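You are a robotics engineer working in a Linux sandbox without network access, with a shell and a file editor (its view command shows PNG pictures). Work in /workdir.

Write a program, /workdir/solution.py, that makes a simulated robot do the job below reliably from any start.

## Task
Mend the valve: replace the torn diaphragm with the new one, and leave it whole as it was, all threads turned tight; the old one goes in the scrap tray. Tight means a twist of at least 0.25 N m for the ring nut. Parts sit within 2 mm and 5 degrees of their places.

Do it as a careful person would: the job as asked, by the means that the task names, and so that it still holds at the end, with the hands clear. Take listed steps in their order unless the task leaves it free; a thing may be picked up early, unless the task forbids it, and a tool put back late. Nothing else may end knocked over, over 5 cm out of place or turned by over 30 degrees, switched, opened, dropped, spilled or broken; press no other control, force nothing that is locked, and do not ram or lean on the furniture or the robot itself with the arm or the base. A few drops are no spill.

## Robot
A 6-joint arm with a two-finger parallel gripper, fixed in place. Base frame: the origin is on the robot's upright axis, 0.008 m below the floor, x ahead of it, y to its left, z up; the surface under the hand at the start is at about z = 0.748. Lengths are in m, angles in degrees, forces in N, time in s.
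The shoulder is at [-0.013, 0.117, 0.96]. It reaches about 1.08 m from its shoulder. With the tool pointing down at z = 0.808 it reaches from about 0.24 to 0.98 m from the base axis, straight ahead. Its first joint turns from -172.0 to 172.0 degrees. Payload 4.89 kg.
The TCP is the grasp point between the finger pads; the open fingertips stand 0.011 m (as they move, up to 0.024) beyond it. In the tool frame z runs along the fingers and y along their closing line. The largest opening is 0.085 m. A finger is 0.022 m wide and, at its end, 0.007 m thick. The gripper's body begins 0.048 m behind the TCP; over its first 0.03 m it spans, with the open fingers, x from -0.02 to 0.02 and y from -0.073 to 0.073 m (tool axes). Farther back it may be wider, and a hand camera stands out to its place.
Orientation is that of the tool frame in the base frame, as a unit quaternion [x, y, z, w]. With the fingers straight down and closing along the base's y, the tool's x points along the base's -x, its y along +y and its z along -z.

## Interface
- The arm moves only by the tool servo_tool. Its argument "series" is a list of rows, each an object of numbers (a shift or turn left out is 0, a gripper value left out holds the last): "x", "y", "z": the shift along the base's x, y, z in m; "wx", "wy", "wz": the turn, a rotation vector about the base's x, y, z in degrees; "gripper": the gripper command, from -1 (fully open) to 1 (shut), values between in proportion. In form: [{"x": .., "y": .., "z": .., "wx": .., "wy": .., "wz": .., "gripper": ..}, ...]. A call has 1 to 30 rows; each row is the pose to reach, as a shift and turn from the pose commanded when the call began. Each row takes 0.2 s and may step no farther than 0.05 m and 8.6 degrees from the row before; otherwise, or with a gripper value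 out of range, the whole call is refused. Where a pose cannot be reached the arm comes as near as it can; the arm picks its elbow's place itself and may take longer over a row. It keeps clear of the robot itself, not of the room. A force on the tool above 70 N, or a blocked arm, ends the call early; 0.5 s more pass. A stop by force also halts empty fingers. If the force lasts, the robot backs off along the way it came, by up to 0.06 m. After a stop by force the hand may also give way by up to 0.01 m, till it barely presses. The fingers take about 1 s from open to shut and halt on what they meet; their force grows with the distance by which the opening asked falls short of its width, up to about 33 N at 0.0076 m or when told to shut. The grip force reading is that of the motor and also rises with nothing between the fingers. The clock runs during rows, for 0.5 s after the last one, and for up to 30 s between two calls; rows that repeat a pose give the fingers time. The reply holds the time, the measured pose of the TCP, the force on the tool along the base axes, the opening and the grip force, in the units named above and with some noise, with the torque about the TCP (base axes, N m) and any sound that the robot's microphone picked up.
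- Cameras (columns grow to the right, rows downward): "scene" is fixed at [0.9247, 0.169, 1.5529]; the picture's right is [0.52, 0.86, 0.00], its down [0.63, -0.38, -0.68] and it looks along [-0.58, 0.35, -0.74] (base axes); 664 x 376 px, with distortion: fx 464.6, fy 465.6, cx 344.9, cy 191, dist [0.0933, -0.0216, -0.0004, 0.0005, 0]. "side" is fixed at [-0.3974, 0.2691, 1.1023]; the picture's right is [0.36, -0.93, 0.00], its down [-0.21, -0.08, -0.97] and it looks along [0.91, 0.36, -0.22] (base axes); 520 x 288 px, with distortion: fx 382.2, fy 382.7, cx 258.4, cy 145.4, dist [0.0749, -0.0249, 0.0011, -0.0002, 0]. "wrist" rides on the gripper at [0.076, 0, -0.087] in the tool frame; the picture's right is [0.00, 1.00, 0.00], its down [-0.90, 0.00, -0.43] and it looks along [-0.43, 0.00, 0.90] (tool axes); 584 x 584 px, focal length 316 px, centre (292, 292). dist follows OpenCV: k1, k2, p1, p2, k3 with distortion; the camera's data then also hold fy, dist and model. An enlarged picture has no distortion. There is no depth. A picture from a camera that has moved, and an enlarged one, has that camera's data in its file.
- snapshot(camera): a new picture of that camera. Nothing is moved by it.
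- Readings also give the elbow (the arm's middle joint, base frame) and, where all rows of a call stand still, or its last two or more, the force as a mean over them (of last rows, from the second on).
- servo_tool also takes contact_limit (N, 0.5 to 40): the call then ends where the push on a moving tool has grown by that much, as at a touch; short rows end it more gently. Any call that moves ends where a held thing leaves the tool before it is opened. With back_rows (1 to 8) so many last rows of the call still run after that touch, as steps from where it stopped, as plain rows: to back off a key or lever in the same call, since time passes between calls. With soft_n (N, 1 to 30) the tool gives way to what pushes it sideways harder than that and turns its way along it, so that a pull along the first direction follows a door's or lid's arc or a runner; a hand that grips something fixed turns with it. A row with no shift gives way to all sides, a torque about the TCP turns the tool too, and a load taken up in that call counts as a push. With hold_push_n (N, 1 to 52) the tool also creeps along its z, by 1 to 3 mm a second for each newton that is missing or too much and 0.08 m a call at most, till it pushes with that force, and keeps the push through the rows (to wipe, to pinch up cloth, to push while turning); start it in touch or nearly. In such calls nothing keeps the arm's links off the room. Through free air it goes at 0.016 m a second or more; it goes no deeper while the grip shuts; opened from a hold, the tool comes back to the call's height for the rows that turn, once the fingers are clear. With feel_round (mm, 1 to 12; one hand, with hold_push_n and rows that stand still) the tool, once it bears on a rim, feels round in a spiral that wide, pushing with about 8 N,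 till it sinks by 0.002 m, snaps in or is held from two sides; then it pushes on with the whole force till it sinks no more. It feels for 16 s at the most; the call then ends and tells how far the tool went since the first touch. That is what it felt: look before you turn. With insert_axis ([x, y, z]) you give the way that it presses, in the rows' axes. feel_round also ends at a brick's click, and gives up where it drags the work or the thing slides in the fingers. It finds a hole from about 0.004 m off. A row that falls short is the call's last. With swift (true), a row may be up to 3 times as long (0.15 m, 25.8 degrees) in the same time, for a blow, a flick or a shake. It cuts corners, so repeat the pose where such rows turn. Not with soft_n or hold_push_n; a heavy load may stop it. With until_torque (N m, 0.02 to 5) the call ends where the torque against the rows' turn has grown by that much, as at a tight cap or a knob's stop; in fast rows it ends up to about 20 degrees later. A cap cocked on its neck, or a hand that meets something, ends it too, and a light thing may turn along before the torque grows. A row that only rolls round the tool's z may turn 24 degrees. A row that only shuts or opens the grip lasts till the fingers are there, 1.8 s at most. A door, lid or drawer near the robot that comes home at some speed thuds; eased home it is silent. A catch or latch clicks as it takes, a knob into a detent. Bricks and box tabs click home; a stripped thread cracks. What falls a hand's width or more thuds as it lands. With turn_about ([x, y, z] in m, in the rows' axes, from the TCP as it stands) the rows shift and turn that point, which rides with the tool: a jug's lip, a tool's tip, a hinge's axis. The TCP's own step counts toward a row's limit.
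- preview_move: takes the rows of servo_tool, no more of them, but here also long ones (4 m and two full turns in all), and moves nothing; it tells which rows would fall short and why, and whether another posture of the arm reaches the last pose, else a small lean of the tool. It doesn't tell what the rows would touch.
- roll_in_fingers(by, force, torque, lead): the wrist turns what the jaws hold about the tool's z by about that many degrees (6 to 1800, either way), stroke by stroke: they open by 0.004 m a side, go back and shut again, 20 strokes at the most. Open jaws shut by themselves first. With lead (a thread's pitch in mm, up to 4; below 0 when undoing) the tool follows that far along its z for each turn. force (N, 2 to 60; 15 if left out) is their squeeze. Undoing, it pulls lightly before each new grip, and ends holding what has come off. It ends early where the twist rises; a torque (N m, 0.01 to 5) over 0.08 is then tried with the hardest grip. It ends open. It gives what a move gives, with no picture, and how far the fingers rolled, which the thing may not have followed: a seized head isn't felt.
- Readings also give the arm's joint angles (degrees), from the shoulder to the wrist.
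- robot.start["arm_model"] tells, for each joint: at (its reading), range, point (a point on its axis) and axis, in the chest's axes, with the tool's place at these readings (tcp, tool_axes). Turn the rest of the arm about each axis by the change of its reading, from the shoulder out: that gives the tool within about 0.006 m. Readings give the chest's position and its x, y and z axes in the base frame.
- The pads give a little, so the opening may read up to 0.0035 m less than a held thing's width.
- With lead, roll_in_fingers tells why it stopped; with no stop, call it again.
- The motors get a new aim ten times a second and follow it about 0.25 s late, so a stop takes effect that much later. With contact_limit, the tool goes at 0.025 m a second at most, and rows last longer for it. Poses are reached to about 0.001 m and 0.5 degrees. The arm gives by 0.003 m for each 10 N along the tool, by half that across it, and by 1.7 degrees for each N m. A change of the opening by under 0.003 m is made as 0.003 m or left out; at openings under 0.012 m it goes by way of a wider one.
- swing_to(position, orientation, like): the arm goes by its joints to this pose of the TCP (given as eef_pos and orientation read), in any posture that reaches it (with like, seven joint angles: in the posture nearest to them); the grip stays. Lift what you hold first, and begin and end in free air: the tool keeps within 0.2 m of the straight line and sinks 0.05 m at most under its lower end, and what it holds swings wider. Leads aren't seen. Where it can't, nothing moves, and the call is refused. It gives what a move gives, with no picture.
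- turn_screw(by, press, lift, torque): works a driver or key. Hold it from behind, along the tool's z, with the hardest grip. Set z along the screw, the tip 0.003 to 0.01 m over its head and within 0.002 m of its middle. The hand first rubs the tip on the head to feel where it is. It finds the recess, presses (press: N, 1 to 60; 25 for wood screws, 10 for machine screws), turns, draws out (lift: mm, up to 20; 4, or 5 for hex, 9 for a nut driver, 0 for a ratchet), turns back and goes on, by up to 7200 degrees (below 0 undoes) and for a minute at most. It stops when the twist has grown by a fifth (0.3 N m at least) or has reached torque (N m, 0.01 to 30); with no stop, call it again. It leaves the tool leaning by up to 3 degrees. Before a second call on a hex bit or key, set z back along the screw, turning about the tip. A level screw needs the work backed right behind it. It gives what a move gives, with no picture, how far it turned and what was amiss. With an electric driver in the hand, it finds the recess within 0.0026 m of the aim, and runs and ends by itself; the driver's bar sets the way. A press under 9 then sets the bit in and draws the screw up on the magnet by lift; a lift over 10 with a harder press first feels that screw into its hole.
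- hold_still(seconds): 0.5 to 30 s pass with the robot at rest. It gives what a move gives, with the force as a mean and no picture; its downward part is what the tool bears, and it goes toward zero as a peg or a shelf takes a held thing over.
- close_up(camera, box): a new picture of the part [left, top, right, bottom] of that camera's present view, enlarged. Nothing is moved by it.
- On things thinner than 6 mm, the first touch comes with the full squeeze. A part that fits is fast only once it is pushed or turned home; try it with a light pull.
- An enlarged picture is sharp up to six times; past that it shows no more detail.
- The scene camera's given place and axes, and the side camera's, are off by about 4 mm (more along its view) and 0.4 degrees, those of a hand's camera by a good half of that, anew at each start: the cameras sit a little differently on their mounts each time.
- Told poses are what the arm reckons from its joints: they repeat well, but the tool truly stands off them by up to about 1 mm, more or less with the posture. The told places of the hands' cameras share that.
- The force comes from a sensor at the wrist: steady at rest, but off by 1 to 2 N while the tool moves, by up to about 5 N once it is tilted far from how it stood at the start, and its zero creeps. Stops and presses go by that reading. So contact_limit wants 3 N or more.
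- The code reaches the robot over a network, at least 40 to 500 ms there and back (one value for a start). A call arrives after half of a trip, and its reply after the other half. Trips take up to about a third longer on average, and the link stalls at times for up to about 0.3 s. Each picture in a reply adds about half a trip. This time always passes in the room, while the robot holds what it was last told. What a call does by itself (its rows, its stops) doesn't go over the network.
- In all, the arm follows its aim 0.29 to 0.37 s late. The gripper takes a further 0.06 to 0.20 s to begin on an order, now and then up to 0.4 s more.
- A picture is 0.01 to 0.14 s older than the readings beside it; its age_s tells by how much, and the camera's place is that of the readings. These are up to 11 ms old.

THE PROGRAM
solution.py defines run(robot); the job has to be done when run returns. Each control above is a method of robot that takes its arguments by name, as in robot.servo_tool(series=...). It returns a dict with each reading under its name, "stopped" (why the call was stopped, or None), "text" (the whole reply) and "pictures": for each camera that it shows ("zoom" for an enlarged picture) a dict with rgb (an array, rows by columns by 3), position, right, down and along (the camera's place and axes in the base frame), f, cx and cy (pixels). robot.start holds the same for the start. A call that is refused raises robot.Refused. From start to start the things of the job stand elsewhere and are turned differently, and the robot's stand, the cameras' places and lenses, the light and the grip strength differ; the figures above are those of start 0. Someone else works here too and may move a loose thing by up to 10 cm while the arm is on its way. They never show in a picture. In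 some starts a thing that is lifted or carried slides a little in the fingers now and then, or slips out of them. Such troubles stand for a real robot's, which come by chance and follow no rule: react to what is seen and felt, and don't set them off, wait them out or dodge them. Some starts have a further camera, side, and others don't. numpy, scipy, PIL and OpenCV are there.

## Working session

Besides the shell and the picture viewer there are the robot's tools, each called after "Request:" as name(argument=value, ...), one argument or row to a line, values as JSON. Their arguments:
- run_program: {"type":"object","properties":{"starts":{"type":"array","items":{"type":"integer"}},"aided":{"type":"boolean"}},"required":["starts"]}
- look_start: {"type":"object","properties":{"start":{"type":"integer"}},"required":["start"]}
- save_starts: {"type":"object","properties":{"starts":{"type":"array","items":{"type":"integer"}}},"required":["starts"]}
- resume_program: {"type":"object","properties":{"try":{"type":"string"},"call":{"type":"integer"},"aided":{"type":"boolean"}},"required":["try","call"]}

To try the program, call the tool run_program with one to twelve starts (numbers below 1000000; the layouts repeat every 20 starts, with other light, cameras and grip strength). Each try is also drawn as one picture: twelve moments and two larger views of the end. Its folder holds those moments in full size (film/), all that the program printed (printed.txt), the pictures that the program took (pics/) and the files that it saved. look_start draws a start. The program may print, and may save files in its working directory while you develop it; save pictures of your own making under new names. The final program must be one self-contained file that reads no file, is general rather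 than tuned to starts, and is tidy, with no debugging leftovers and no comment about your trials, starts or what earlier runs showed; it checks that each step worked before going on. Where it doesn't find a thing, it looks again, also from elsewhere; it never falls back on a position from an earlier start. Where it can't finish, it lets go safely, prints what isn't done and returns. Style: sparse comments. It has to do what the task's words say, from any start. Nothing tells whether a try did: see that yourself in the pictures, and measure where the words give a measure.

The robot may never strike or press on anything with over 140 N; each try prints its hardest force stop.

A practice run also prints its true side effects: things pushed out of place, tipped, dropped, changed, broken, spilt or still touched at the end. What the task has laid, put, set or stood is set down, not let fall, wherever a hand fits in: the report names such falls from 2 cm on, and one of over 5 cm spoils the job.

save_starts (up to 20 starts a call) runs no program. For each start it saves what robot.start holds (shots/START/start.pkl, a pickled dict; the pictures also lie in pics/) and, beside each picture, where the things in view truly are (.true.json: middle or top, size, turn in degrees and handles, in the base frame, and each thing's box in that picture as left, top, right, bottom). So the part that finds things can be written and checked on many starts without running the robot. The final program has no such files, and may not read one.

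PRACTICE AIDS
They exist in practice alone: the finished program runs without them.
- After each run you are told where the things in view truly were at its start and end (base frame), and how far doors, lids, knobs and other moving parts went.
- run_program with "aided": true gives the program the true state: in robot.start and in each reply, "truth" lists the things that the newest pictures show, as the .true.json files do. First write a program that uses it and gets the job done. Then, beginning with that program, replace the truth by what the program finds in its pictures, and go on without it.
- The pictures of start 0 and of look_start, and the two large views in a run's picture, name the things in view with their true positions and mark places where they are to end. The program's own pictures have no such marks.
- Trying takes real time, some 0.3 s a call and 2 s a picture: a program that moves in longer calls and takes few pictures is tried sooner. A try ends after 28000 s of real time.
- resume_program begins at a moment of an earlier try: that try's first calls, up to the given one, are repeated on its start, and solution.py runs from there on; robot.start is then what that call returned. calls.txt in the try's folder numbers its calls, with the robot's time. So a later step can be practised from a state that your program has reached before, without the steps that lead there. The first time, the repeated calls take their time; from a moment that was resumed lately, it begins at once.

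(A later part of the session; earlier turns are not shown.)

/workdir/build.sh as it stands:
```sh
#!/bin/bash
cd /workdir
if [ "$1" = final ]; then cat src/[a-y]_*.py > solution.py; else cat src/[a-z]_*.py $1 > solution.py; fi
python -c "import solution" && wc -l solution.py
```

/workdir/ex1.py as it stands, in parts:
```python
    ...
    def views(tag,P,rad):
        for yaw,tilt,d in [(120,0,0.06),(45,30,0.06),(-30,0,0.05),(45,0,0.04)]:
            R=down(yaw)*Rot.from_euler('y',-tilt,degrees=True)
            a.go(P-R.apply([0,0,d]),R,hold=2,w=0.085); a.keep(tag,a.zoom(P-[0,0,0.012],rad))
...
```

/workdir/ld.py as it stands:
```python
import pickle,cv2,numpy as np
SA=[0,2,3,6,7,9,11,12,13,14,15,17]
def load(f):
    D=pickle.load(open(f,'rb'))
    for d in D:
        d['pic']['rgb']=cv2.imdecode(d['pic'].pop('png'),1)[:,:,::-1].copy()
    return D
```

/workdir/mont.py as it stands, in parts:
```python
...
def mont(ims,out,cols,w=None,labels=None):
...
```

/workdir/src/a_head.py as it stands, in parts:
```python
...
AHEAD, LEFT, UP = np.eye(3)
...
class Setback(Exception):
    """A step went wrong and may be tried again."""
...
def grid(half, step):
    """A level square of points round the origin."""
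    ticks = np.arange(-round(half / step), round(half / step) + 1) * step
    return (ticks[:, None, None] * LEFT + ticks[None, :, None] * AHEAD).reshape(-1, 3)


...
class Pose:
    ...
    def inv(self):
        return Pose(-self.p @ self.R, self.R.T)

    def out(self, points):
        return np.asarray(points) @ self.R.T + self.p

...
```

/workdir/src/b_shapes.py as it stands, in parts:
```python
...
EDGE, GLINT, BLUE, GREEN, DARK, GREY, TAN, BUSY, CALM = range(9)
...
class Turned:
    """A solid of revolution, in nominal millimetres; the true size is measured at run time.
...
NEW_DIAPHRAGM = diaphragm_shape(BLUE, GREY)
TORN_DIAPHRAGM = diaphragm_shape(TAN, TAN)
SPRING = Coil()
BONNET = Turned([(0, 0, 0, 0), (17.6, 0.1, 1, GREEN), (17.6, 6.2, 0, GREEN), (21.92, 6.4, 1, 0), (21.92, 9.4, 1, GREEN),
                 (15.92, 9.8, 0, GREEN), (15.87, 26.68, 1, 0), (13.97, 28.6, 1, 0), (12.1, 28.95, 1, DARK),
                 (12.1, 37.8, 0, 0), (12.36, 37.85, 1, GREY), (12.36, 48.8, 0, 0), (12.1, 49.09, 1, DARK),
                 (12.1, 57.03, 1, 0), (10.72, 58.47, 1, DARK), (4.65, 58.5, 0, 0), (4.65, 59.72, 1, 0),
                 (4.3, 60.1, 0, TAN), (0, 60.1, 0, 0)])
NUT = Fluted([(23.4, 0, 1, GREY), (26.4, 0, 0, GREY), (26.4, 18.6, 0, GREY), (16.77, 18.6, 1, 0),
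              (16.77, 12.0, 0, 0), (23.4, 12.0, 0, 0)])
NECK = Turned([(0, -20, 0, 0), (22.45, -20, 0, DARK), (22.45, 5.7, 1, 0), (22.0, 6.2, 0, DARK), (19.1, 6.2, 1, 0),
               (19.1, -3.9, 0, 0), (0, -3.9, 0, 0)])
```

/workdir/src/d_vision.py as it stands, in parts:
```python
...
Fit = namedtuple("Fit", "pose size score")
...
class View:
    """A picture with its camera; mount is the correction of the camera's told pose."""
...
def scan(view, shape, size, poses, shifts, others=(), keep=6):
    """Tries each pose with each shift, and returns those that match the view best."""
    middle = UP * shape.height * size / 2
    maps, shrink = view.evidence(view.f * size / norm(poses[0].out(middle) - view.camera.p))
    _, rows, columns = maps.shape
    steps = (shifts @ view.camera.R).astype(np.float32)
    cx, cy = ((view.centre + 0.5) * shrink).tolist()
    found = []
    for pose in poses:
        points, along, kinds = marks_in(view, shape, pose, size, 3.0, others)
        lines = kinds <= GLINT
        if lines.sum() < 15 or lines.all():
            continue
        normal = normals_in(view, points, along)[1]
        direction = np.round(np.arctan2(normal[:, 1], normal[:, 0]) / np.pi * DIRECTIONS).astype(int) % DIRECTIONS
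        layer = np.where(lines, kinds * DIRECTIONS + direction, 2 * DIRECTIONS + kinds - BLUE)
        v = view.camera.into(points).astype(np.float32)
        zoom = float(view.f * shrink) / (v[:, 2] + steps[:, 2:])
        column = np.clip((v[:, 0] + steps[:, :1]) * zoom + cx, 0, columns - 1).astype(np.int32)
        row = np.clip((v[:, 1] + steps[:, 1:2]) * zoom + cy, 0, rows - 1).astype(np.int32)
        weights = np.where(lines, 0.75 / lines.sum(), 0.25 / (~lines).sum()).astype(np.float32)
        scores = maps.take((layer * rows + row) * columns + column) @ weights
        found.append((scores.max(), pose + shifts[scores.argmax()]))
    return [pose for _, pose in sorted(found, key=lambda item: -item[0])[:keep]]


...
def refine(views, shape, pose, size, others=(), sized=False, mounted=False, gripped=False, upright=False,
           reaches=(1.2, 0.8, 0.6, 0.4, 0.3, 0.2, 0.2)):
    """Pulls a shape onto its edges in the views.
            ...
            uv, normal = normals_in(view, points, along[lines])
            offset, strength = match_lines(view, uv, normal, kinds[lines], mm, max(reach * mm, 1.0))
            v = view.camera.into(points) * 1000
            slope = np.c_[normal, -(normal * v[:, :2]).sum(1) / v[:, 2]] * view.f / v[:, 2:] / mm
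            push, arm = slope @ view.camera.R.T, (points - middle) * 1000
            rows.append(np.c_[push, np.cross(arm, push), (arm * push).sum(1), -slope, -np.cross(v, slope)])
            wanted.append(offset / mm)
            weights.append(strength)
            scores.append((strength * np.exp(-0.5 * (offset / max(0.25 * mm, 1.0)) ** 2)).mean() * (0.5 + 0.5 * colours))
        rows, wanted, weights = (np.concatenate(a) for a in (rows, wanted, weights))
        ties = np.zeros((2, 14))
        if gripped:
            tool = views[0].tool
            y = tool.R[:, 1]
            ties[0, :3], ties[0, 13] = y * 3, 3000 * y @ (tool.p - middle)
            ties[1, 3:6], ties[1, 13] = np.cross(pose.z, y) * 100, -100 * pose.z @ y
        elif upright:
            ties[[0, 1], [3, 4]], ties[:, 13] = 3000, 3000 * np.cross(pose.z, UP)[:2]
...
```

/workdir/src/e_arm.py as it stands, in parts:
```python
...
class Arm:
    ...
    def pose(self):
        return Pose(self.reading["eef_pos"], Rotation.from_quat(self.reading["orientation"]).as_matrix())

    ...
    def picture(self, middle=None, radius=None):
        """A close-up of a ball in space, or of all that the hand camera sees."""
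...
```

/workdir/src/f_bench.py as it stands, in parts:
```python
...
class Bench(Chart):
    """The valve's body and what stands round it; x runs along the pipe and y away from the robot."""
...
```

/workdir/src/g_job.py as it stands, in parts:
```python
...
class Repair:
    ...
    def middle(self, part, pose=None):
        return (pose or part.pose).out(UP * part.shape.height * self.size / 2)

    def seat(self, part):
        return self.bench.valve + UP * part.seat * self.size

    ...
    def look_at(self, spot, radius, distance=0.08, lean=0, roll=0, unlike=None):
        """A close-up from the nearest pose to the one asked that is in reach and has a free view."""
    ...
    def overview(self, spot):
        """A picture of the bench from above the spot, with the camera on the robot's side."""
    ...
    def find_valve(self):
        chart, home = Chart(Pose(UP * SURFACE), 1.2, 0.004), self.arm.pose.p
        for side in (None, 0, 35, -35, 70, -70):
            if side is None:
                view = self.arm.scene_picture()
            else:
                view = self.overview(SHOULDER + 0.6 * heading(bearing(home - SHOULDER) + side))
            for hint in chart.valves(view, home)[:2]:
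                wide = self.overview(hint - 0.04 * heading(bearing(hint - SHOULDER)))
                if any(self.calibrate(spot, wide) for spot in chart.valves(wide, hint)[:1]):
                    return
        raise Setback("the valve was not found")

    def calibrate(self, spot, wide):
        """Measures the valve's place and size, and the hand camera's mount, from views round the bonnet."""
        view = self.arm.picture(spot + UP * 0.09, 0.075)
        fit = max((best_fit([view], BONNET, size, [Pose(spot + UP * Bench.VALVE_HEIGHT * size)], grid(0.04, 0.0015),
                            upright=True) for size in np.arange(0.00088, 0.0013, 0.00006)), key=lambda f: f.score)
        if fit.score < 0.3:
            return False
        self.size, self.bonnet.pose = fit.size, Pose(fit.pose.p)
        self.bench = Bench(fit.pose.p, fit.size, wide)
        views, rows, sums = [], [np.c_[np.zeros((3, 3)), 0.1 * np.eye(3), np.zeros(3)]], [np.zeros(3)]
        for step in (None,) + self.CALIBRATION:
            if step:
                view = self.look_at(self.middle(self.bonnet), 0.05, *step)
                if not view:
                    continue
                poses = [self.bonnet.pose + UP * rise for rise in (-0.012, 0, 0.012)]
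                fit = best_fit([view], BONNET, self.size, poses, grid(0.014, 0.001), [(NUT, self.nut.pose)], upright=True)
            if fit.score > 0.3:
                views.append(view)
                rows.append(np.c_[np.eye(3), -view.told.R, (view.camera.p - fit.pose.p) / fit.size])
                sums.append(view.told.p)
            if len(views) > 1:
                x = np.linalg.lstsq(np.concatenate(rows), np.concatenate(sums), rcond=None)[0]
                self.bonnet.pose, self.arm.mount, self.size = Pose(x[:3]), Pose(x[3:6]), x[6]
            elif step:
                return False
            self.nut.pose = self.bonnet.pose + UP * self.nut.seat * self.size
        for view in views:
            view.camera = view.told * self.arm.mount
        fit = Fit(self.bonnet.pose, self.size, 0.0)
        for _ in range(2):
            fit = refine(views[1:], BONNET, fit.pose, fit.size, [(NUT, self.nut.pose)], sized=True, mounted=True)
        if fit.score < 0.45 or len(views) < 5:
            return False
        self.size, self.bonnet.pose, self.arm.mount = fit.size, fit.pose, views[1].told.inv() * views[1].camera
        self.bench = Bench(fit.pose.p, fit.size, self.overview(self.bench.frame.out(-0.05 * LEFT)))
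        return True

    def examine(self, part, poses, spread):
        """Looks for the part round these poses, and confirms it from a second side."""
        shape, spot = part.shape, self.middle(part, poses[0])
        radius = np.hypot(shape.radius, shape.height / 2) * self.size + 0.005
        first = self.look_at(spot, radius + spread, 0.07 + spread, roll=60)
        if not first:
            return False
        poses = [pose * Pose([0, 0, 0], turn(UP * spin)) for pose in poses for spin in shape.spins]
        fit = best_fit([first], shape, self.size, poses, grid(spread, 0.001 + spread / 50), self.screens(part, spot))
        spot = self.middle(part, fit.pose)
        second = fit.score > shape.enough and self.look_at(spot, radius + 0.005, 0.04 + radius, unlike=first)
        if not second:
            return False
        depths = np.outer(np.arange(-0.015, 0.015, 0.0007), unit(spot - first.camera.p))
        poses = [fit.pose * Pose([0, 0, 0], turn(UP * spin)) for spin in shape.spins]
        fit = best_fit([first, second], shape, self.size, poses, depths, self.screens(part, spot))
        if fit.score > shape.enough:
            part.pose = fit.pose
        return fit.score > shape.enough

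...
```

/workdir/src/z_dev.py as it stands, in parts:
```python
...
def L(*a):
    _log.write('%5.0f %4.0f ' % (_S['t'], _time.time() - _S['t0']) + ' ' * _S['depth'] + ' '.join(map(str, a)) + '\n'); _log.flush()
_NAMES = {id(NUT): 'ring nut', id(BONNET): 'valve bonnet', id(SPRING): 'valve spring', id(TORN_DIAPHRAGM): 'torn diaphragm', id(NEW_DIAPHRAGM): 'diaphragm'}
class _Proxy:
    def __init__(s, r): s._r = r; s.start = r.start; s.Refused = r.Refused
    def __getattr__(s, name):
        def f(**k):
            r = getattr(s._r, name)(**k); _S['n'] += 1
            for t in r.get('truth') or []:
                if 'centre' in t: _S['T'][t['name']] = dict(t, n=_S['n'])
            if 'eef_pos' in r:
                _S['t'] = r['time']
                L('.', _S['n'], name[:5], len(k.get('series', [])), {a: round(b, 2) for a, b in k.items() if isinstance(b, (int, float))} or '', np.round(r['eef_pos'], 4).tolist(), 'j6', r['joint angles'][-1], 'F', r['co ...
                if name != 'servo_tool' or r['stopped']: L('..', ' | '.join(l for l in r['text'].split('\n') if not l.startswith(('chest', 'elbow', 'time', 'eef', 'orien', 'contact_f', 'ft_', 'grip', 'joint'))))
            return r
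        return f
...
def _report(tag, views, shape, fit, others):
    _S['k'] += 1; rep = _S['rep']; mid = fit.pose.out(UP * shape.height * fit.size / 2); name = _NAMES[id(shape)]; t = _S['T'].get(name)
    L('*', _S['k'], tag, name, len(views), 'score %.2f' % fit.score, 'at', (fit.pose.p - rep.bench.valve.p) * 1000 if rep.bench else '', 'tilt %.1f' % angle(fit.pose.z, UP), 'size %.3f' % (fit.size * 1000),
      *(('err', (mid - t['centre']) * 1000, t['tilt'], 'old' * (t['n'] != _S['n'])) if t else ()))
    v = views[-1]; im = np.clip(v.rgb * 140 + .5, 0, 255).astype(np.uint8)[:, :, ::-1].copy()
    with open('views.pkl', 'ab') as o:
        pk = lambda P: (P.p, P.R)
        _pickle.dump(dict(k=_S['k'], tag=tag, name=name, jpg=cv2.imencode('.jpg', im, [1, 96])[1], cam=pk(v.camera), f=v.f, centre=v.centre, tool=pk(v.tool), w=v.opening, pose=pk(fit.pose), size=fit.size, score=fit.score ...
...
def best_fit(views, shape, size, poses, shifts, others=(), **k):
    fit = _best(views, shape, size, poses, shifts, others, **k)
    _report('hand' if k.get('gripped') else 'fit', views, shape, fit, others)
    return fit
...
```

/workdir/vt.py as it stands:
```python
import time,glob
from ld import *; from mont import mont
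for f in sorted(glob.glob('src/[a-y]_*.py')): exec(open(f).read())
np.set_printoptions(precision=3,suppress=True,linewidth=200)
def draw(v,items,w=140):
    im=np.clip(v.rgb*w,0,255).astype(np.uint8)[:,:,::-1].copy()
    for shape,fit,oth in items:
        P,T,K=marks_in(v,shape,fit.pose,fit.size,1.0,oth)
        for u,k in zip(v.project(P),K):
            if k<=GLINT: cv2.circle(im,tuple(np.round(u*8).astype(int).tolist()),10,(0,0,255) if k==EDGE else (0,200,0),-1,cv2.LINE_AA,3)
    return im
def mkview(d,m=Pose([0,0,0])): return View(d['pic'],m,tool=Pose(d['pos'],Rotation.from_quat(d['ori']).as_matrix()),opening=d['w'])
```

```bash
cd /workdir && grep -v ' \. [0-9]* servo [0-9]*  ' runs/008_start13/log.txt | head -120 | grep -v '>' | cut -c1-260; tail -1 runs/008_start13/log.txt; for s in 0 6 13; do grep 'valve spring' runs/008_start$s/log.txt | grep -o '[12] score [0-9.]*' | sort | tail -4 | tr '\n' ' '; done
```

```text
    4    7   * 1 fit valve bonnet 1 score 0.26 at  tilt 0.0 size 0.880 err [ 3.71  7.39 -6.81] 0 
    4    7   * 2 fit valve bonnet 1 score 0.28 at  tilt 0.0 size 0.940 err [1.79 1.28 1.5 ] 0 
    4    7   * 3 fit valve bonnet 1 score 0.51 at  tilt 0.0 size 1.000 err [0.42 0.26 2.23] 0 
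    4    7   * 4 fit valve bonnet 1 score 0.26 at  tilt 0.0 size 1.060 err [-1.39 -0.99  4.61] 0 
    4    7   * 5 fit valve bonnet 1 score 0.24 at  tilt 0.0 size 1.120 err [-3.16 -6.12 13.28] 0 
    4    7   * 6 fit valve bonnet 1 score 0.19 at  tilt 0.0 size 1.180 err [-6.35 -9.33 19.62] 0 
    4    8   * 7 fit valve bonnet 1 score 0.18 at  tilt 0.0 size 1.240 err [ -3.23 -14.53  30.01] 0 
    8   12   * 8 fit valve bonnet 1 score 0.77 at [0.49 0.41 0.12] tilt 0.0 size 1.000 err [0.91 0.67 2.35] 0 
   12   17   * 9 fit valve bonnet 1 score 0.79 at [-0.88 -1.52 -2.75] tilt 0.0 size 1.005 err [-0.47 -1.26 -0.38] 0 
   16   22   * 10 fit valve bonnet 1 score 0.78 at [-0.08 -0.24 -3.14] tilt 0.0 size 1.017 err [ 0.34  0.02 -0.41] 0 
   19   26   * 11 fit valve bonnet 1 score 0.77 at [-0.06 -0.23 -3.27] tilt 0.0 size 1.017 err [ 0.36  0.03 -0.52] 0 
   21   29   * 12 fit valve bonnet 1 score 0.76 at [ 0.14 -0.16 -3.18] tilt 0.0 size 1.017 err [ 0.56  0.11 -0.42] 0 
   24   33   * 13 fit valve bonnet 1 score 0.78 at [-0.06 -0.02 -3.02] tilt 0.0 size 1.018 err [ 0.36  0.24 -0.26] 0 
   28   38   * 14 fit valve bonnet 1 score 0.76 at [-0.33  0.04 -3.06] tilt 0.0 size 1.018 err [ 0.09  0.31 -0.3 ] 0 
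   38   50    * 15 fit diaphragm 1 score 0.85 at [265.32  15.07 -59.13] tilt 0.1 size 1.021 err [-0.45  0.19  0.35] 0 
   41   54    * 16 fit diaphragm 2 score 0.82 at [265.61  15.06 -59.26] tilt 0.1 size 1.021 err [-0.19  0.19  0.22] 0 
   50   64    . 31 servo 10 {'contact_limit': 6} [0.8111, 0.7174, 0.7731] j6 -2.1 F [-0.7, -0.1, -1.4] Tz 0.04 w 0.0314 0.0  
   54   73   . 33 servo 5 {'contact_limit': 20} [0.8113, 0.7174, 0.7851] j6 -2.1 F [-0.4, 0.0, -1.4] Tz 0.01 w 0.0092 30.9  
   59   83    * 17 hand diaphragm 1 score 0.33 at [  19.16 -107.7   -45.55] tilt 4.7 size 1.021 err [ 8.52  6.72 -2.12] 0 
   63   90   . 37 servo 15 {'contact_limit': 4} [0.5559, 0.5869, 0.7642] j6 1.1 F [0.5, 0.8, 0.4] Tz 0.0 w 0.0092 30.9 stopped in row 8: the force on the tool changed by as much as was asked; the commanded pose now lies on the row's line, as far along as the t
   63   90   .. stopped in row 8: the force on the tool changed by as much as was asked; the commanded pose now lies on the row's line, as far along as the tool got
   71  100    * 18 fit diaphragm 1 score 0.86 at [  10.67 -115.4   -67.84] tilt 0.1 size 1.021 err [-0.12  0.71  0.64] 0 
   74  104    * 19 fit diaphragm 2 score 0.83 at [  10.84 -115.52  -68.39] tilt 0.1 size 1.021 err [0.03 0.62 0.09] 0 
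   77  109    * 20 fit ring nut 1 score 0.83 at [ 0.17  0.17 -2.28] tilt 0.2 size 1.021 err [0.39 0.27 0.43] 0 
   81  113    * 21 fit ring nut 2 score 0.82 at [ 0.07  0.17 -2.12] tilt 0.2 size 1.021 err [0.29 0.27 0.58] 0 
   92  124    . 54 servo 9 {'contact_limit': 6} [0.5557, 0.7094, 0.8235] j6 -0.4 F [-0.3, -0.7, 0.2] Tz 0.01 w 0.0759 0.1  
  162  288    . 55 roll_ 0 {'by': -1800, 'force': 30, 'torque': 1.5, 'lead': np.float64(-2.35)} [0.5551, 0.7102, 0.8305] j6 -150.2 F [0.3, 0.4, -0.4] Tz 0.01 w 0.07 0.1  
  162  288    .. mean force: [0.3, 0.01, -0.54] | fingers rolled: -870.0 | strokes: 6
  180  324    . 56 roll_ 0 {'by': -1800, 'force': 30, 'torque': 1.5, 'lead': np.float64(-2.35)} [0.5559, 0.7103, 0.8369] j6 -150.2 F [-0.2, 0.6, -0.6] Tz -0.03 w 0.0561 30.4 it has come off its thread and is still held 
  180  324    .. fingers rolled: -180.0 | strokes: 2 | stopped: it has come off its thread and is still held
  183  329   . 58 servo 5 {'contact_limit': 20} [0.5558, 0.7103, 0.8495] j6 -150.2 F [0.0, -0.3, -0.3] Tz -0.01 w 0.0561 30.3  
  190  341    * 22 hand ring nut 1 score 0.77 at [ -98.16 -125.56  -45.21] tilt 1.2 size 1.021 err [-0.14  0.46  0.49] 1 
  195  348   . 62 servo 15 {'contact_limit': 4} [0.4558, 0.5847, 0.7594] j6 -1.6 F [0.1, 0.4, 1.5] Tz 0.01 w 0.0561 30.8 stopped in row 9: the force on the tool changed by as much as was asked; the commanded pose now lies on the row's line, as far along as the
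  195  348   .. stopped in row 9: the force on the tool changed by as much as was asked; the commanded pose now lies on the row's line, as far along as the tool got
  202  356    * 23 fit valve bonnet 1 score 0.77 at [ 0.05 -0.08  0.06] tilt 0.0 size 1.021 err [ 0.27  0.05 -0.06] 0 
  206  360    * 24 fit valve bonnet 2 score 0.74 at [ 0.1  -0.06  0.18] tilt 0.1 size 1.021 err [0.31 0.1  0.06] 0 
  210  365    . 70 servo 10 {'contact_limit': 6} [0.5553, 0.71, 0.8614] j6 -0.2 F [-0.3, -0.2, -0.2] Tz 0.02 w 0.0452 0.1  
  214  374   . 72 servo 8 {'contact_limit': 20} [0.5549, 0.7097, 0.8897] j6 0.0 F [0.2, 0.2, -0.9] Tz 0.01 w 0.0244 30.6  
  218  382    * 25 hand valve bonnet 1 score 0.70 at [ 111.89 -160.4   -44.05] tilt 0.4 size 1.021 err [ 0.31  0.63 -0.17] 0 
  223  390   . 76 servo 15 {'contact_limit': 4} [0.6682, 0.5492, 0.7934] j6 -3.8 F [-0.1, -0.1, 0.3] Tz 0.03 w 0.0244 30.5 stopped in row 10: the force on the tool changed by as much as was asked; the commanded pose now lies on the row's line, as far along as 
  223  390   .. stopped in row 10: the force on the tool changed by as much as was asked; the commanded pose now lies on the row's line, as far along as the tool got
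  230  399    * 26 fit valve spring 1 score 0.52 at [ 30.99  -8.36 -40.87] tilt 84.8 size 1.021 err [ 20.73  -9.1  -49.7 ] 0 
  236  405    * 27 fit valve spring 2 score 0.10 at [ 36.88  -9.69 -54.71] tilt 86.4 size 1.021 err [ 26.62 -10.7  -63.83] 0 old
  242  414    * 28 fit valve spring 1 score 0.12 at [ 38.69  -6.13 -58.02] tilt 0.9 size 1.021 err [ 39.02  -5.93 -57.27] 0 old
  246  420    * 29 fit valve spring 1 score 0.18 at [  13.68 -112.99  -70.07] tilt 3.4 size 1.021 err [  13.38 -112.52  -69.34] 0 old
  249  426    * 30 fit valve spring 1 score 0.12 at [-80.72  -7.2  -43.82] tilt 88.9 size 1.021 err [-70.19  -5.05 -53.41] 0 old
  253  431    * 31 fit valve spring 1 score 0.09 at [ 34.89  70.37 -44.79] tilt 89.5 size 1.021 err [ 35.56  59.96 -54.48] 0 old
  256  438    * 32 fit valve spring 1 score 0.14 at [ 77.16  49.84 -68.74] tilt 3.4 size 1.021 err [ 76.83  49.63 -68.01] 0 old
  260  444    * 33 fit valve spring 1 score 0.10 at [ 75.47 -43.27 -60.35] tilt 87.7 size 1.021 err [ 76.76 -53.62 -69.71] 0 old
  265  450    * 34 fit valve spring 1 score 0.09 at [-74.82  33.63 -69.01] tilt 3.0 size 1.021 err [-75.13  33.99 -68.27] 0 old
  269  456    * 35 fit valve spring 1 score 0.12 at [-53.9  -53.52 -55.2 ] tilt 87.9 size 1.021 err [-52.95 -63.91 -64.6 ] 0 old
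  273  463    * 36 fit valve spring 1 score 0.07 at [   9.41 -119.24  -55.37] tilt 93.0 size 1.021 err [   6.75 -129.25  -65.7 ] 0 old
  277  469    * 37 fit valve spring 1 score 0.06 at [ 34.69 239.1  -57.88] tilt 85.4 size 1.021 err [ 32.1  229.09 -66.83] 0 old
  281  474    * 38 fit valve spring 1 score 0.24 at [-206.51  -55.35  -49.58] tilt 3.3 size 1.021 err [-206.34  -55.83  -48.85] 0 old
  286  481    * 39 fit valve spring 1 score 0.04 at [212.74 -44.77 -55.63] tilt 89.1 size 1.021 err [211.63 -34.2  -65.25] 0 old
  290  488    * 40 fit valve spring 1 score 0.07 at [ -98.31 -135.81  -75.24] tilt 2.4 size 1.021 err [ -98.53 -135.84  -74.5 ] 0 old
  294  493    * 41 fit valve spring 1 score 0.00 at [ 135.57 -172.71  -71.07] tilt 7.0 size 1.021 err [ 136.77 -173.39  -70.4 ] 0 old
  297  497    * 42 fit valve spring 1 score 0.05 at [243.78 -54.79 -66.98] tilt 91.4 size 1.021 err [240.51 -44.73 -77.03] 0 old
  302  505    * 43 fit valve spring 1 score 0.06 at [-56.78 136.8  -60.87] tilt 91.1 size 1.021 err [-58.34 147.3  -70.86] 0 old
  307  511    * 44 fit valve spring 1 score 0.10 at [-144.     37.96  -48.72] tilt 91.7 size 1.021 err [-154.29   37.22  -58.81] 0 old
  311  517    * 45 fit valve spring 1 score 0.32 at [-201.16  -60.44  -89.86] tilt 6.2 size 1.021 err [-200.73  -61.44  -89.17] 0 old
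 1176 1706 end cpu 297
1 score 0.49 2 score 0.00 2 score 0.00 2 score 0.11 1 score 0.24 1 score 0.24 1 score 0.25 1 score 0.25 1 score 0.62 2 score 0.00 2 score 0.10 2 score 0.19 
```

```bash
cd /workdir && cat >> vt.py <<'E'
SH={'ring nut':NUT,'valve bonnet':BONNET,'valve spring':SPRING,'torn diaphragm':TORN_DIAPHRAGM,'diaphragm':NEW_DIAPHRAGM,'neck':NECK,'dome':globals().get('DOME')}
def recs(run):
    f=open(f'runs/{run}/views.pkl' if '/' not in run else run,'rb'); R={}
    while 1:
        try: d=pickle.load(f); R[d['k']]=d
        except EOFError: return R
def rview(d):
    R=d['cam'][1]; p=dict(rgb=cv2.imdecode(d['jpg'],1)[:,:,::-1],position=d['cam'][0],right=R[:,0],down=R[:,1],along=R[:,2],f=d['f'],cx=d['centre'][0]+.5,cy=d['centre'][1]+.5)
    return View(p,tool=Pose(*d['tool']),opening=d['w'])
def roth(d): return [(SH[n],Pose(*p)) for n,p in d['others']]
def rdraw(d): return draw(rview(d),[(SH[d['name']],Fit(Pose(*d['pose']),d['size'],0),roth(d))])
E
cat > sv.py <<'E'
from vt import *
import sys
ims=[];L=[]
for a in sys.argv[3:]:
    run,ks=a.split(':'); R=recs(run)
    for k in ([k for k in R if R[k]['tag']==ks or R[k]['name']==ks] if not ks[0].isdigit() else map(int,ks.split(','))):
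        ims.append(rdraw(R[k])); L.append(f"{run} {k} {R[k]['score']:.2f}")
mont(ims,'tmp/m.png',int(sys.argv[1]),int(sys.argv[2]),L)
E
python sv.py 4 420 008_start13:17,22,25,26
```

```text
(no output)
```

View /workdir/tmp/m.png

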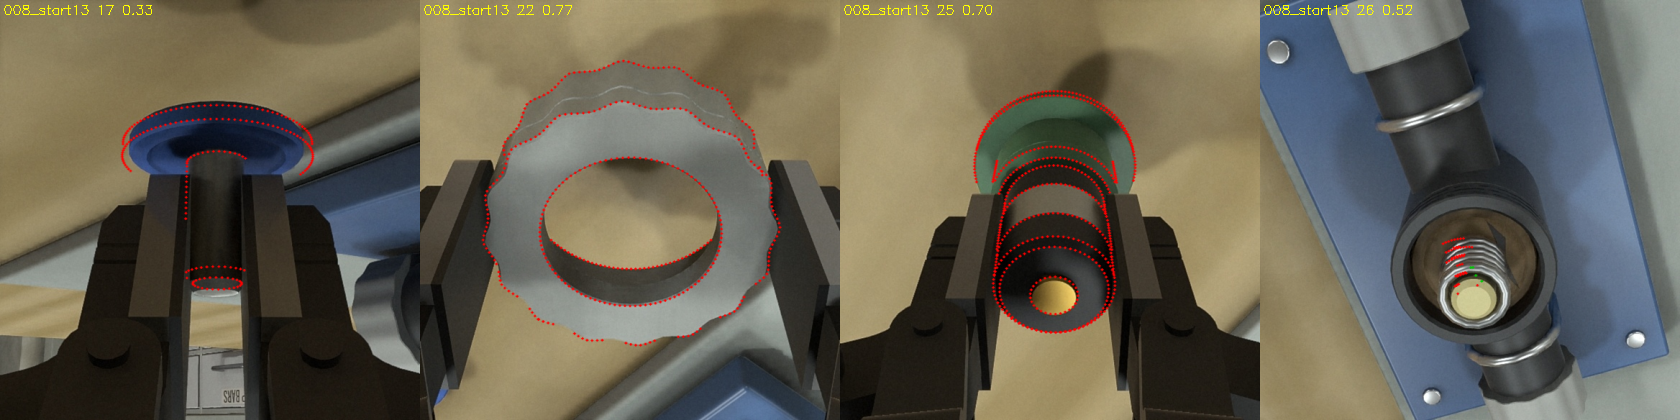

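```bash
cd /workdir && grep -h 'in hand' runs/008_*/log.txt; grep -h -A1 roll_ runs/008_start{0,6}/log.txt | cut -c1-220; python - <<'E'
s=open('src/g_job.py').read()
a=s.index('    def calibrate'); b=s.index('    def examine')
s=s[:a]+'''    def calibrate(self, spot, wide):
        """Measures the valve's place and size, and the hand camera's mount, from views round the bonnet."""
        view = self.arm.picture(spot + UP * 0.09, 0.075)
        fit = max((best_fit([view], DOME, size, [Pose(spot + UP * Bench.VALVE_HEIGHT * size)], grid(0.04, 0.0015),
                            upright=True) for size in np.geomspace(0.00085, 0.00135, 20)), key=lambda f: f.score)
        if fit.score < 0.35:
            return False
        self.size, self.bonnet.pose = fit.size, fit.pose
        self.bench = Bench(fit.pose.p, fit.size, wide)
        sights = [(view, fit)]
        for distance, lean, roll in self.CALIBRATION:
            view = self.look_at(self.middle(self.bonnet), 0.05, distance, lean, roll)
            poses = [self.bonnet.pose + UP * rise for rise in np.arange(-0.018, 0.019, 0.006)]
            fit = view and best_fit([view], DOME, self.size, poses, grid(0.016, 0.001), upright=True)
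            if fit and fit.score > 0.35:
                sights.append((view, fit))
            if len(sights) < 2:
                return False
            self.bonnet.pose, self.arm.mount, self.size = intersect(sights)
        views, fit = [view for view, _ in sights[1:]], Fit(self.bonnet.pose, self.size, 0.0)
        for view in views:
            view.camera = view.told * self.arm.mount
        for _ in range(2):
            fit = refine(views, DOME, fit.pose, fit.size, sized=True, mounted=True)
        if fit.score < DOME.enough or len(views) < 4:
            return False
        self.size, self.arm.mount = fit.size, views[0].told.inv() * views[0].camera
        valve = self.middle(self.bonnet, fit.pose) - UP * BONNET.height * self.size / 2
        self.bench = Bench(valve, self.size, self.overview(self.bench.frame.out(-0.05 * LEFT)))
        for part in (self.nut, self.bonnet, self.spring, self.torn):
            part.pose = self.seat(part)
        return True

'''+s[b:]
s=s.replace('''                    return
        raise Setback("the valve was not found")''','''                    return
                self.bench = None
        raise Setback("the valve was not found")''')
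open('src/g_job.py','w').write(s)
s=open('src/b_shapes.py').read()
s=s.replace('NUT = Fluted','DOME = Turned([(0, 19, 0, 0), (15.9, 19, 0, GREEN)] + BONNET.profile[6:])\nNUT = Fluted')
open('src/b_shapes.py','w').write(s.rstrip()+'\n\n\n')
s=open('src/d_vision.py').read()
s=s.replace('found.append((scores.max(), pose','found.append((scores.max() * min(1, lines.sum() / 35), pose')
s=s.replace('''            scores.append((strength * np.exp(-0.5 * (offset / max(0.25 * mm, 1.0)) ** 2)).mean() * (0.5 + 0.5 * colours))
''','''            hits = strength * np.exp(-0.5 * (offset / max(0.25 * mm, 1.0)) ** 2)
            scores.append(hits.sum() / max(len(hits), 100) * (0.5 + 0.5 * colours))
''')
s=s.rstrip()+'''


def intersect(sights):
    """The place, camera mount and size that best agree with fits in single views."""
    rows = [np.c_[np.eye(3), -view.told.R, (view.camera.p - fit.pose.p) / fit.size] for view, fit in sights]
    rows.append(np.c_[np.zeros((3, 3)), 0.1 * np.eye(3), np.zeros(3)])
    sums = [view.told.p for view, _ in sights] + [np.zeros(3)]
    x = np.linalg.lstsq(np.concatenate(rows), np.concatenate(sums), rcond=None)[0]
    return Pose(x[:3]), Pose(x[3:6]), x[6]


'''
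open('src/d_vision.py','w').write(s)
s=open('src/z_dev.py').read()
s=s.replace("_NAMES = {","_NAMES = {id(DOME): 'dome', ")
s=s.replace("    _report('hand' if","    if shape is not DOME or _S['rep'].bench or fit.score > .45: _report('hand' if")
s=s.replace("            r = getattr(s._r, name)(**k); _S['n'] += 1\n","            if _S['n'] > 420: raise SystemError('dev call budget')\n            r = getattr(s._r, name)(**k); _S['n'] += 1\n")
s=s.replace("r['stopped'] or '', r.get('sound') or '')","(r['stopped'] or '').replace('the force on the tool changed by as much as was asked', 'TOUCH').split('; the commanded')[0], r.get('sound') or '')")
s=s.replace("if name != 'servo_tool' or r['stopped']:","if name != 'servo_tool' or set(r) - _KEYS:").replace("class _Proxy:","_KEYS = {'time', 'eef_pos', 'orientation', 'contact_force', 'mean force', 'ft_torque', 'grip_width', 'gripper_force', 'joint angles', 'stopped', 'text', 'pictures', 'truth', 'elbow', 'chest position', 'chest axes'}\nclass _Proxy:").replace('round(b, 2)','round(float(b), 2)')
open('src/z_dev.py','w').write(s)
E
./build.sh
```

```text
  187  351   * in hand True [ 0.12  0.26 25.31] [-0.08 -0.35] -> [-0.45  0.06 28.55] [0.95 0.68] err [-0.    0.06 -0.09] 1
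  222  405   * in hand True [-0.21  0.37 59.13] [0.02 0.08] -> [ 0.05  0.14 59.62] [-0.18 -0.02] err [ 0.19  0.57 -0.38] 0
   59   84   * in hand False [11.78  0.04 31.4 ] [-38.61  -0.03] -> [11.78  0.04 31.4 ] [-38.61  -0.03] err [ 0.11 -0.27  0.84] 0
  190  341   * in hand True [-0.3   0.94 24.41] [-0.15 -0.22] -> [-0.83  0.17 25.95] [1.24 0.01] err [-0.12  0.49  0.44] 1
  218  382   * in hand True [-0.06 -0.22 60.  ] [-0.05  0.28] -> [ 0.09 -0.   60.73] [-0.13  0.03] err [ 0.31  0.63 -0.17] 0
  160  298   * in hand True [ 0.08 -0.19 24.98] [0.19 0.37] -> [-0.35  0.15 26.25] [ 0.17 -0.25] err [1.19 0.21 0.32] 1
  191  336   * in hand True [-0.15 -0.14 63.04] [-0.23 -0.06] -> [-0.06 -0.34 62.37] [-0.18  0.08] err [ 0.79 -0.15  0.18] 0
  128  233    . 33 roll_ 0 {'by': -1800, 'force': 30, 'torque': 1.5, 'lead': np.float64(-2.29)} [0.4283, 0.5569, 0.8475] j6 -149.8 F [0.2, -0.2, -0.6] Tz 0.0 w 0.0687 0.0  
  128  233    .. mean force: [0.14, -0.02, -0.74] | fingers rolled: -870.0 | strokes: 6
  175  331    . 34 roll_ 0 {'by': -1800, 'force': 30, 'torque': 1.5, 'lead': np.float64(-2.29)} [0.4284, 0.557, 0.8559] j6 -149.5 F [0.1, 0.4, -0.9] Tz -0.01 w 0.0549 32.5 it has come off its thread and is still held 
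  175  331    .. fingers rolled: -540.0 | strokes: 4 | stopped: it has come off its thread and is still held
--
  129  232    . 33 roll_ 0 {'by': -1800, 'force': 30, 'torque': 1.5, 'lead': np.float64(-2.49)} [0.3953, 0.5643, 0.8326] j6 -149.0 F [0.1, -0.3, -0.2] Tz -0.01 w 0.0736 0.1  
  129  232    .. mean force: [-0.12, -0.46, -0.1] | fingers rolled: -870.0 | strokes: 6
  148  273    . 34 roll_ 0 {'by': -1800, 'force': 30, 'torque': 1.5, 'lead': np.float64(-2.49)} [0.3955, 0.5644, 0.839] j6 -148.7 F [-0.2, 0.0, -0.2] Tz -0.02 w 0.0596 36.8 it has come off its thread and is still held 
  148  273    .. fingers rolled: -180.0 | strokes: 2 | stopped: it has come off its thread and is still held
1266 solution.py
```

Request:
run_program(
  starts=[0,13,6,3],
  aided=true,
)

```text
start 0: the program ran to its end; ended at 668 s after 288 calls; force stops 0; side effects: none; picture: runs/009_start0/film.png
truly, at the start (base frame, m): diaphragm middle [0.659, 0.49, 0.766], turned 24.0 degrees; valve bonnet middle [0.428, 0.557, 0.846], turned 2.0 degrees; ring nut middle [0.428, 0.557, 0.823], turned 2.0 degrees; scrap tray top [0.229, 0.57, 0.762], turned 2.0 degrees; sprinkler valve body middle [0.428, 0.557, 0.79], turned 2.0 degrees; scrap tray middle [0.229, 0.57, 0.767], turned 2.0 degrees; valve repair board middle [0.427, 0.596, 0.753], turned 2.0 degrees
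truly, at the end (base frame, m): diaphragm middle [0.428, 0.557, 0.825], turned 60.0 degrees; valve spring middle [0.312, 0.435, 0.758], turned -3.0 degrees; valve bonnet middle [0.54, 0.444, 0.778], turned -8.0 degrees; ring nut middle [0.43, 0.442, 0.758], turned 171.0 degrees; torn diaphragm middle [0.224, 0.565, 0.775], turned 18.0 degrees; scrap tray top [0.229, 0.57, 0.762], turned 2.0 degrees; sprinkler valve body middle [0.428, 0.557, 0.79], turned 2.0 degrees; valve repair board middle [0.427, 0.596, 0.753], turned 2.0 degrees; scrap tray middle [0.229, 0.57, 0.767], turned 2.0 degrees; valve leaflet middle [0.303, 0.884, 0.881], turned -7.0 degrees
! 427 the new diaphragm does not go in
! 547 the spring does not go in
! 596 the spring does not go in
! 646 the spring does not go in
Stopped: the spring does not go in. Not done: put in the spring; put on the bonnet; screw the ring nut tight; take the hand clear.

start 13: the program ran to its end; ended at 474 s after 212 calls; force stops 0; side effects: none; picture: runs/009_start13/film.png
truly, at the start (base frame, m): diaphragm middle [0.821, 0.725, 0.755], turned 161.0 degrees; valve bonnet middle [0.555, 0.71, 0.832], turned 5.0 degrees; ring nut middle [0.555, 0.71, 0.808], turned 5.0 degrees; scrap tray top [0.36, 0.714, 0.745], turned 5.0 degrees; canning lid middle [-0.147, 0.768, 0.939], turned 85.0 degrees; jar sealer head middle [-0.216, 0.503, 1.011], slid to 0.0002 (shut 0.0, open 0.034); new plum jam jar middle [-0.147, 0.768, 0.887], turned 85.0 degrees; scrap tray middle [0.36, 0.714, 0.751], turned 5.0 degrees; jar sealer pump middle [-0.253, 0.61, 0.982], slid to -0.0 (shut 0.0, open 0.038); jar sealer middle [-0.229, 0.545, 0.957], turned 95.0 degrees; canning lid middle [-0.155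, 0.867, 0.939], turned 85.0 degrees; new apple sauce jar middle [-0.155, 0.867, 0.887], turned 85.0 degrees
truly, at the end (base frame, m): diaphragm middle [0.556, 0.709, 0.81], turned 167.0 degrees; valve spring middle [0.55, 0.597, 0.743], turned -88.0 degrees; valve bonnet middle [0.667, 0.55, 0.763], turned -5.0 degrees; ring nut middle [0.456, 0.585, 0.742], turned -171.0 degrees; torn diaphragm middle [0.36, 0.713, 0.759], turned 16.0 degrees; scrap tray top [0.36, 0.714, 0.745], turned 5.0 degrees; sprinkler valve body middle [0.555, 0.71, 0.774], turned 5.0 degrees; valve repair board middle [0.552, 0.751, 0.737], turned 5.0 degrees; scrap tray middle [0.36, 0.714, 0.751], turned 5.0 degrees
truly, parts that move: jar sealer head slides from 0 (shut) to 34 (open) mm: 0.2 at the start, 0.2 to 0.2 on the way, 0.2 at the end; jar sealer pump slides from 0 (shut) to 38 (open) mm: -0 at the start, -0 to -0 on the way, -0 at the end
! 370 the spring does not go in
! 414 the spring does not go in
! 452 the spring does not go in
Stopped: the spring does not go in. Not done: put in the spring; put on the bonnet; screw the ring nut tight; take the hand clear.

start 6: the program ran to its end; ended at 475 s after 193 calls; force stops 0; side effects: none; picture: runs/009_start6/film.png
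truly, at the start (base frame, m): diaphragm middle [0.573, 0.469, 0.745], turned -41.0 degrees; valve bonnet middle [0.395, 0.564, 0.836], turned 6.0 degrees; ring nut middle [0.395, 0.564, 0.811], turned 6.0 degrees; scrap tray top [0.174, 0.56, 0.744], turned 6.0 degrees; sprinkler valve body middle [0.395, 0.564, 0.775], turned 6.0 degrees; valve repair board middle [0.391, 0.603, 0.735], turned 6.0 degrees; scrap tray middle [0.174, 0.56, 0.75], turned 6.0 degrees
truly, at the end (base frame, m): diaphragm middle [0.397, 0.565, 0.819], turned -22.0 degrees; valve spring middle [0.485, 0.382, 0.742], turned -17.0 degrees; valve bonnet middle [0.296, 0.437, 0.763], turned 6.0 degrees; ring nut middle [0.406, 0.451, 0.741], turned 176.0 degrees; torn diaphragm middle [0.171, 0.555, 0.758], turned 25.0 degrees; scrap tray top [0.174, 0.56, 0.744], turned 6.0 degrees; sprinkler valve body middle [0.395, 0.564, 0.775], turned 6.0 degrees; valve repair board middle [0.391, 0.603, 0.735], turned 6.0 degrees; scrap tray middle [0.174, 0.56, 0.75], turned 6.0 degrees; valve leaflet middle [0.349, 0.899, 0.863], turned 5.0 degrees
! 353 the new diaphragm is not on its seat
! 385 the new diaphragm does not go in
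! 470 the new diaphragm is not on its seat
Stopped: the new diaphragm is not on its seat. Not done: put in the new diaphragm; put in the spring; put on the bonnet; screw the ring nut tight; take the hand clear.

start 3: the program ran to its end; ended at 419 s after 146 calls; force stops 0; side effects: pb torn is still touched; picture: runs/009_start3/film.png
truly, at the start (base frame, m): diaphragm middle [0.779, 0.649, 0.757], turned -117.0 degrees; valve bonnet middle [0.622, 0.632, 0.844], turned -1.0 degrees; ring nut middle [0.622, 0.632, 0.818], turned -1.0 degrees; scrap tray top [0.423, 0.653, 0.746], turned -1.0 degrees
truly, at the end (base frame, m): diaphragm middle [0.618, 0.517, 0.748], turned 106.0 degrees; valve spring middle [0.381, 0.511, 0.745], turned -6.0 degrees; valve bonnet middle [0.723, 0.482, 0.768], turned -11.0 degrees; ring nut middle [0.507, 0.525, 0.744], turned 4.0 degrees; torn diaphragm middle [0.547, 0.43, 0.762], turned -8.0 degrees; scrap tray top [0.423, 0.653, 0.746], turned -1.0 degrees; sprinkler valve body middle [0.622, 0.632, 0.779], turned -1.0 degrees; valve repair board middle [0.623, 0.669, 0.737], turned -1.0 degrees; scrap tray middle [0.423, 0.653, 0.753], turned -1.0 degrees
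! 75 the new diaphragm did not touch down where it should
! 299 there is no way to set the spring down
! 358 the torn diaphragm did not touch down where it should
! 373 the torn diaphragm did not touch down where it should
! 388 the torn diaphragm did not touch down where it should
! 403 the torn diaphragm did not touch down where it should
! 418 the torn diaphragm did not touch down where it should
Stopped: the torn diaphragm did not touch down where it should. Not done: put the torn diaphragm in the scrap tray; put in the new diaphragm; put in the spring; put on the bonnet; screw the ring nut tight; take the hand clear.
```

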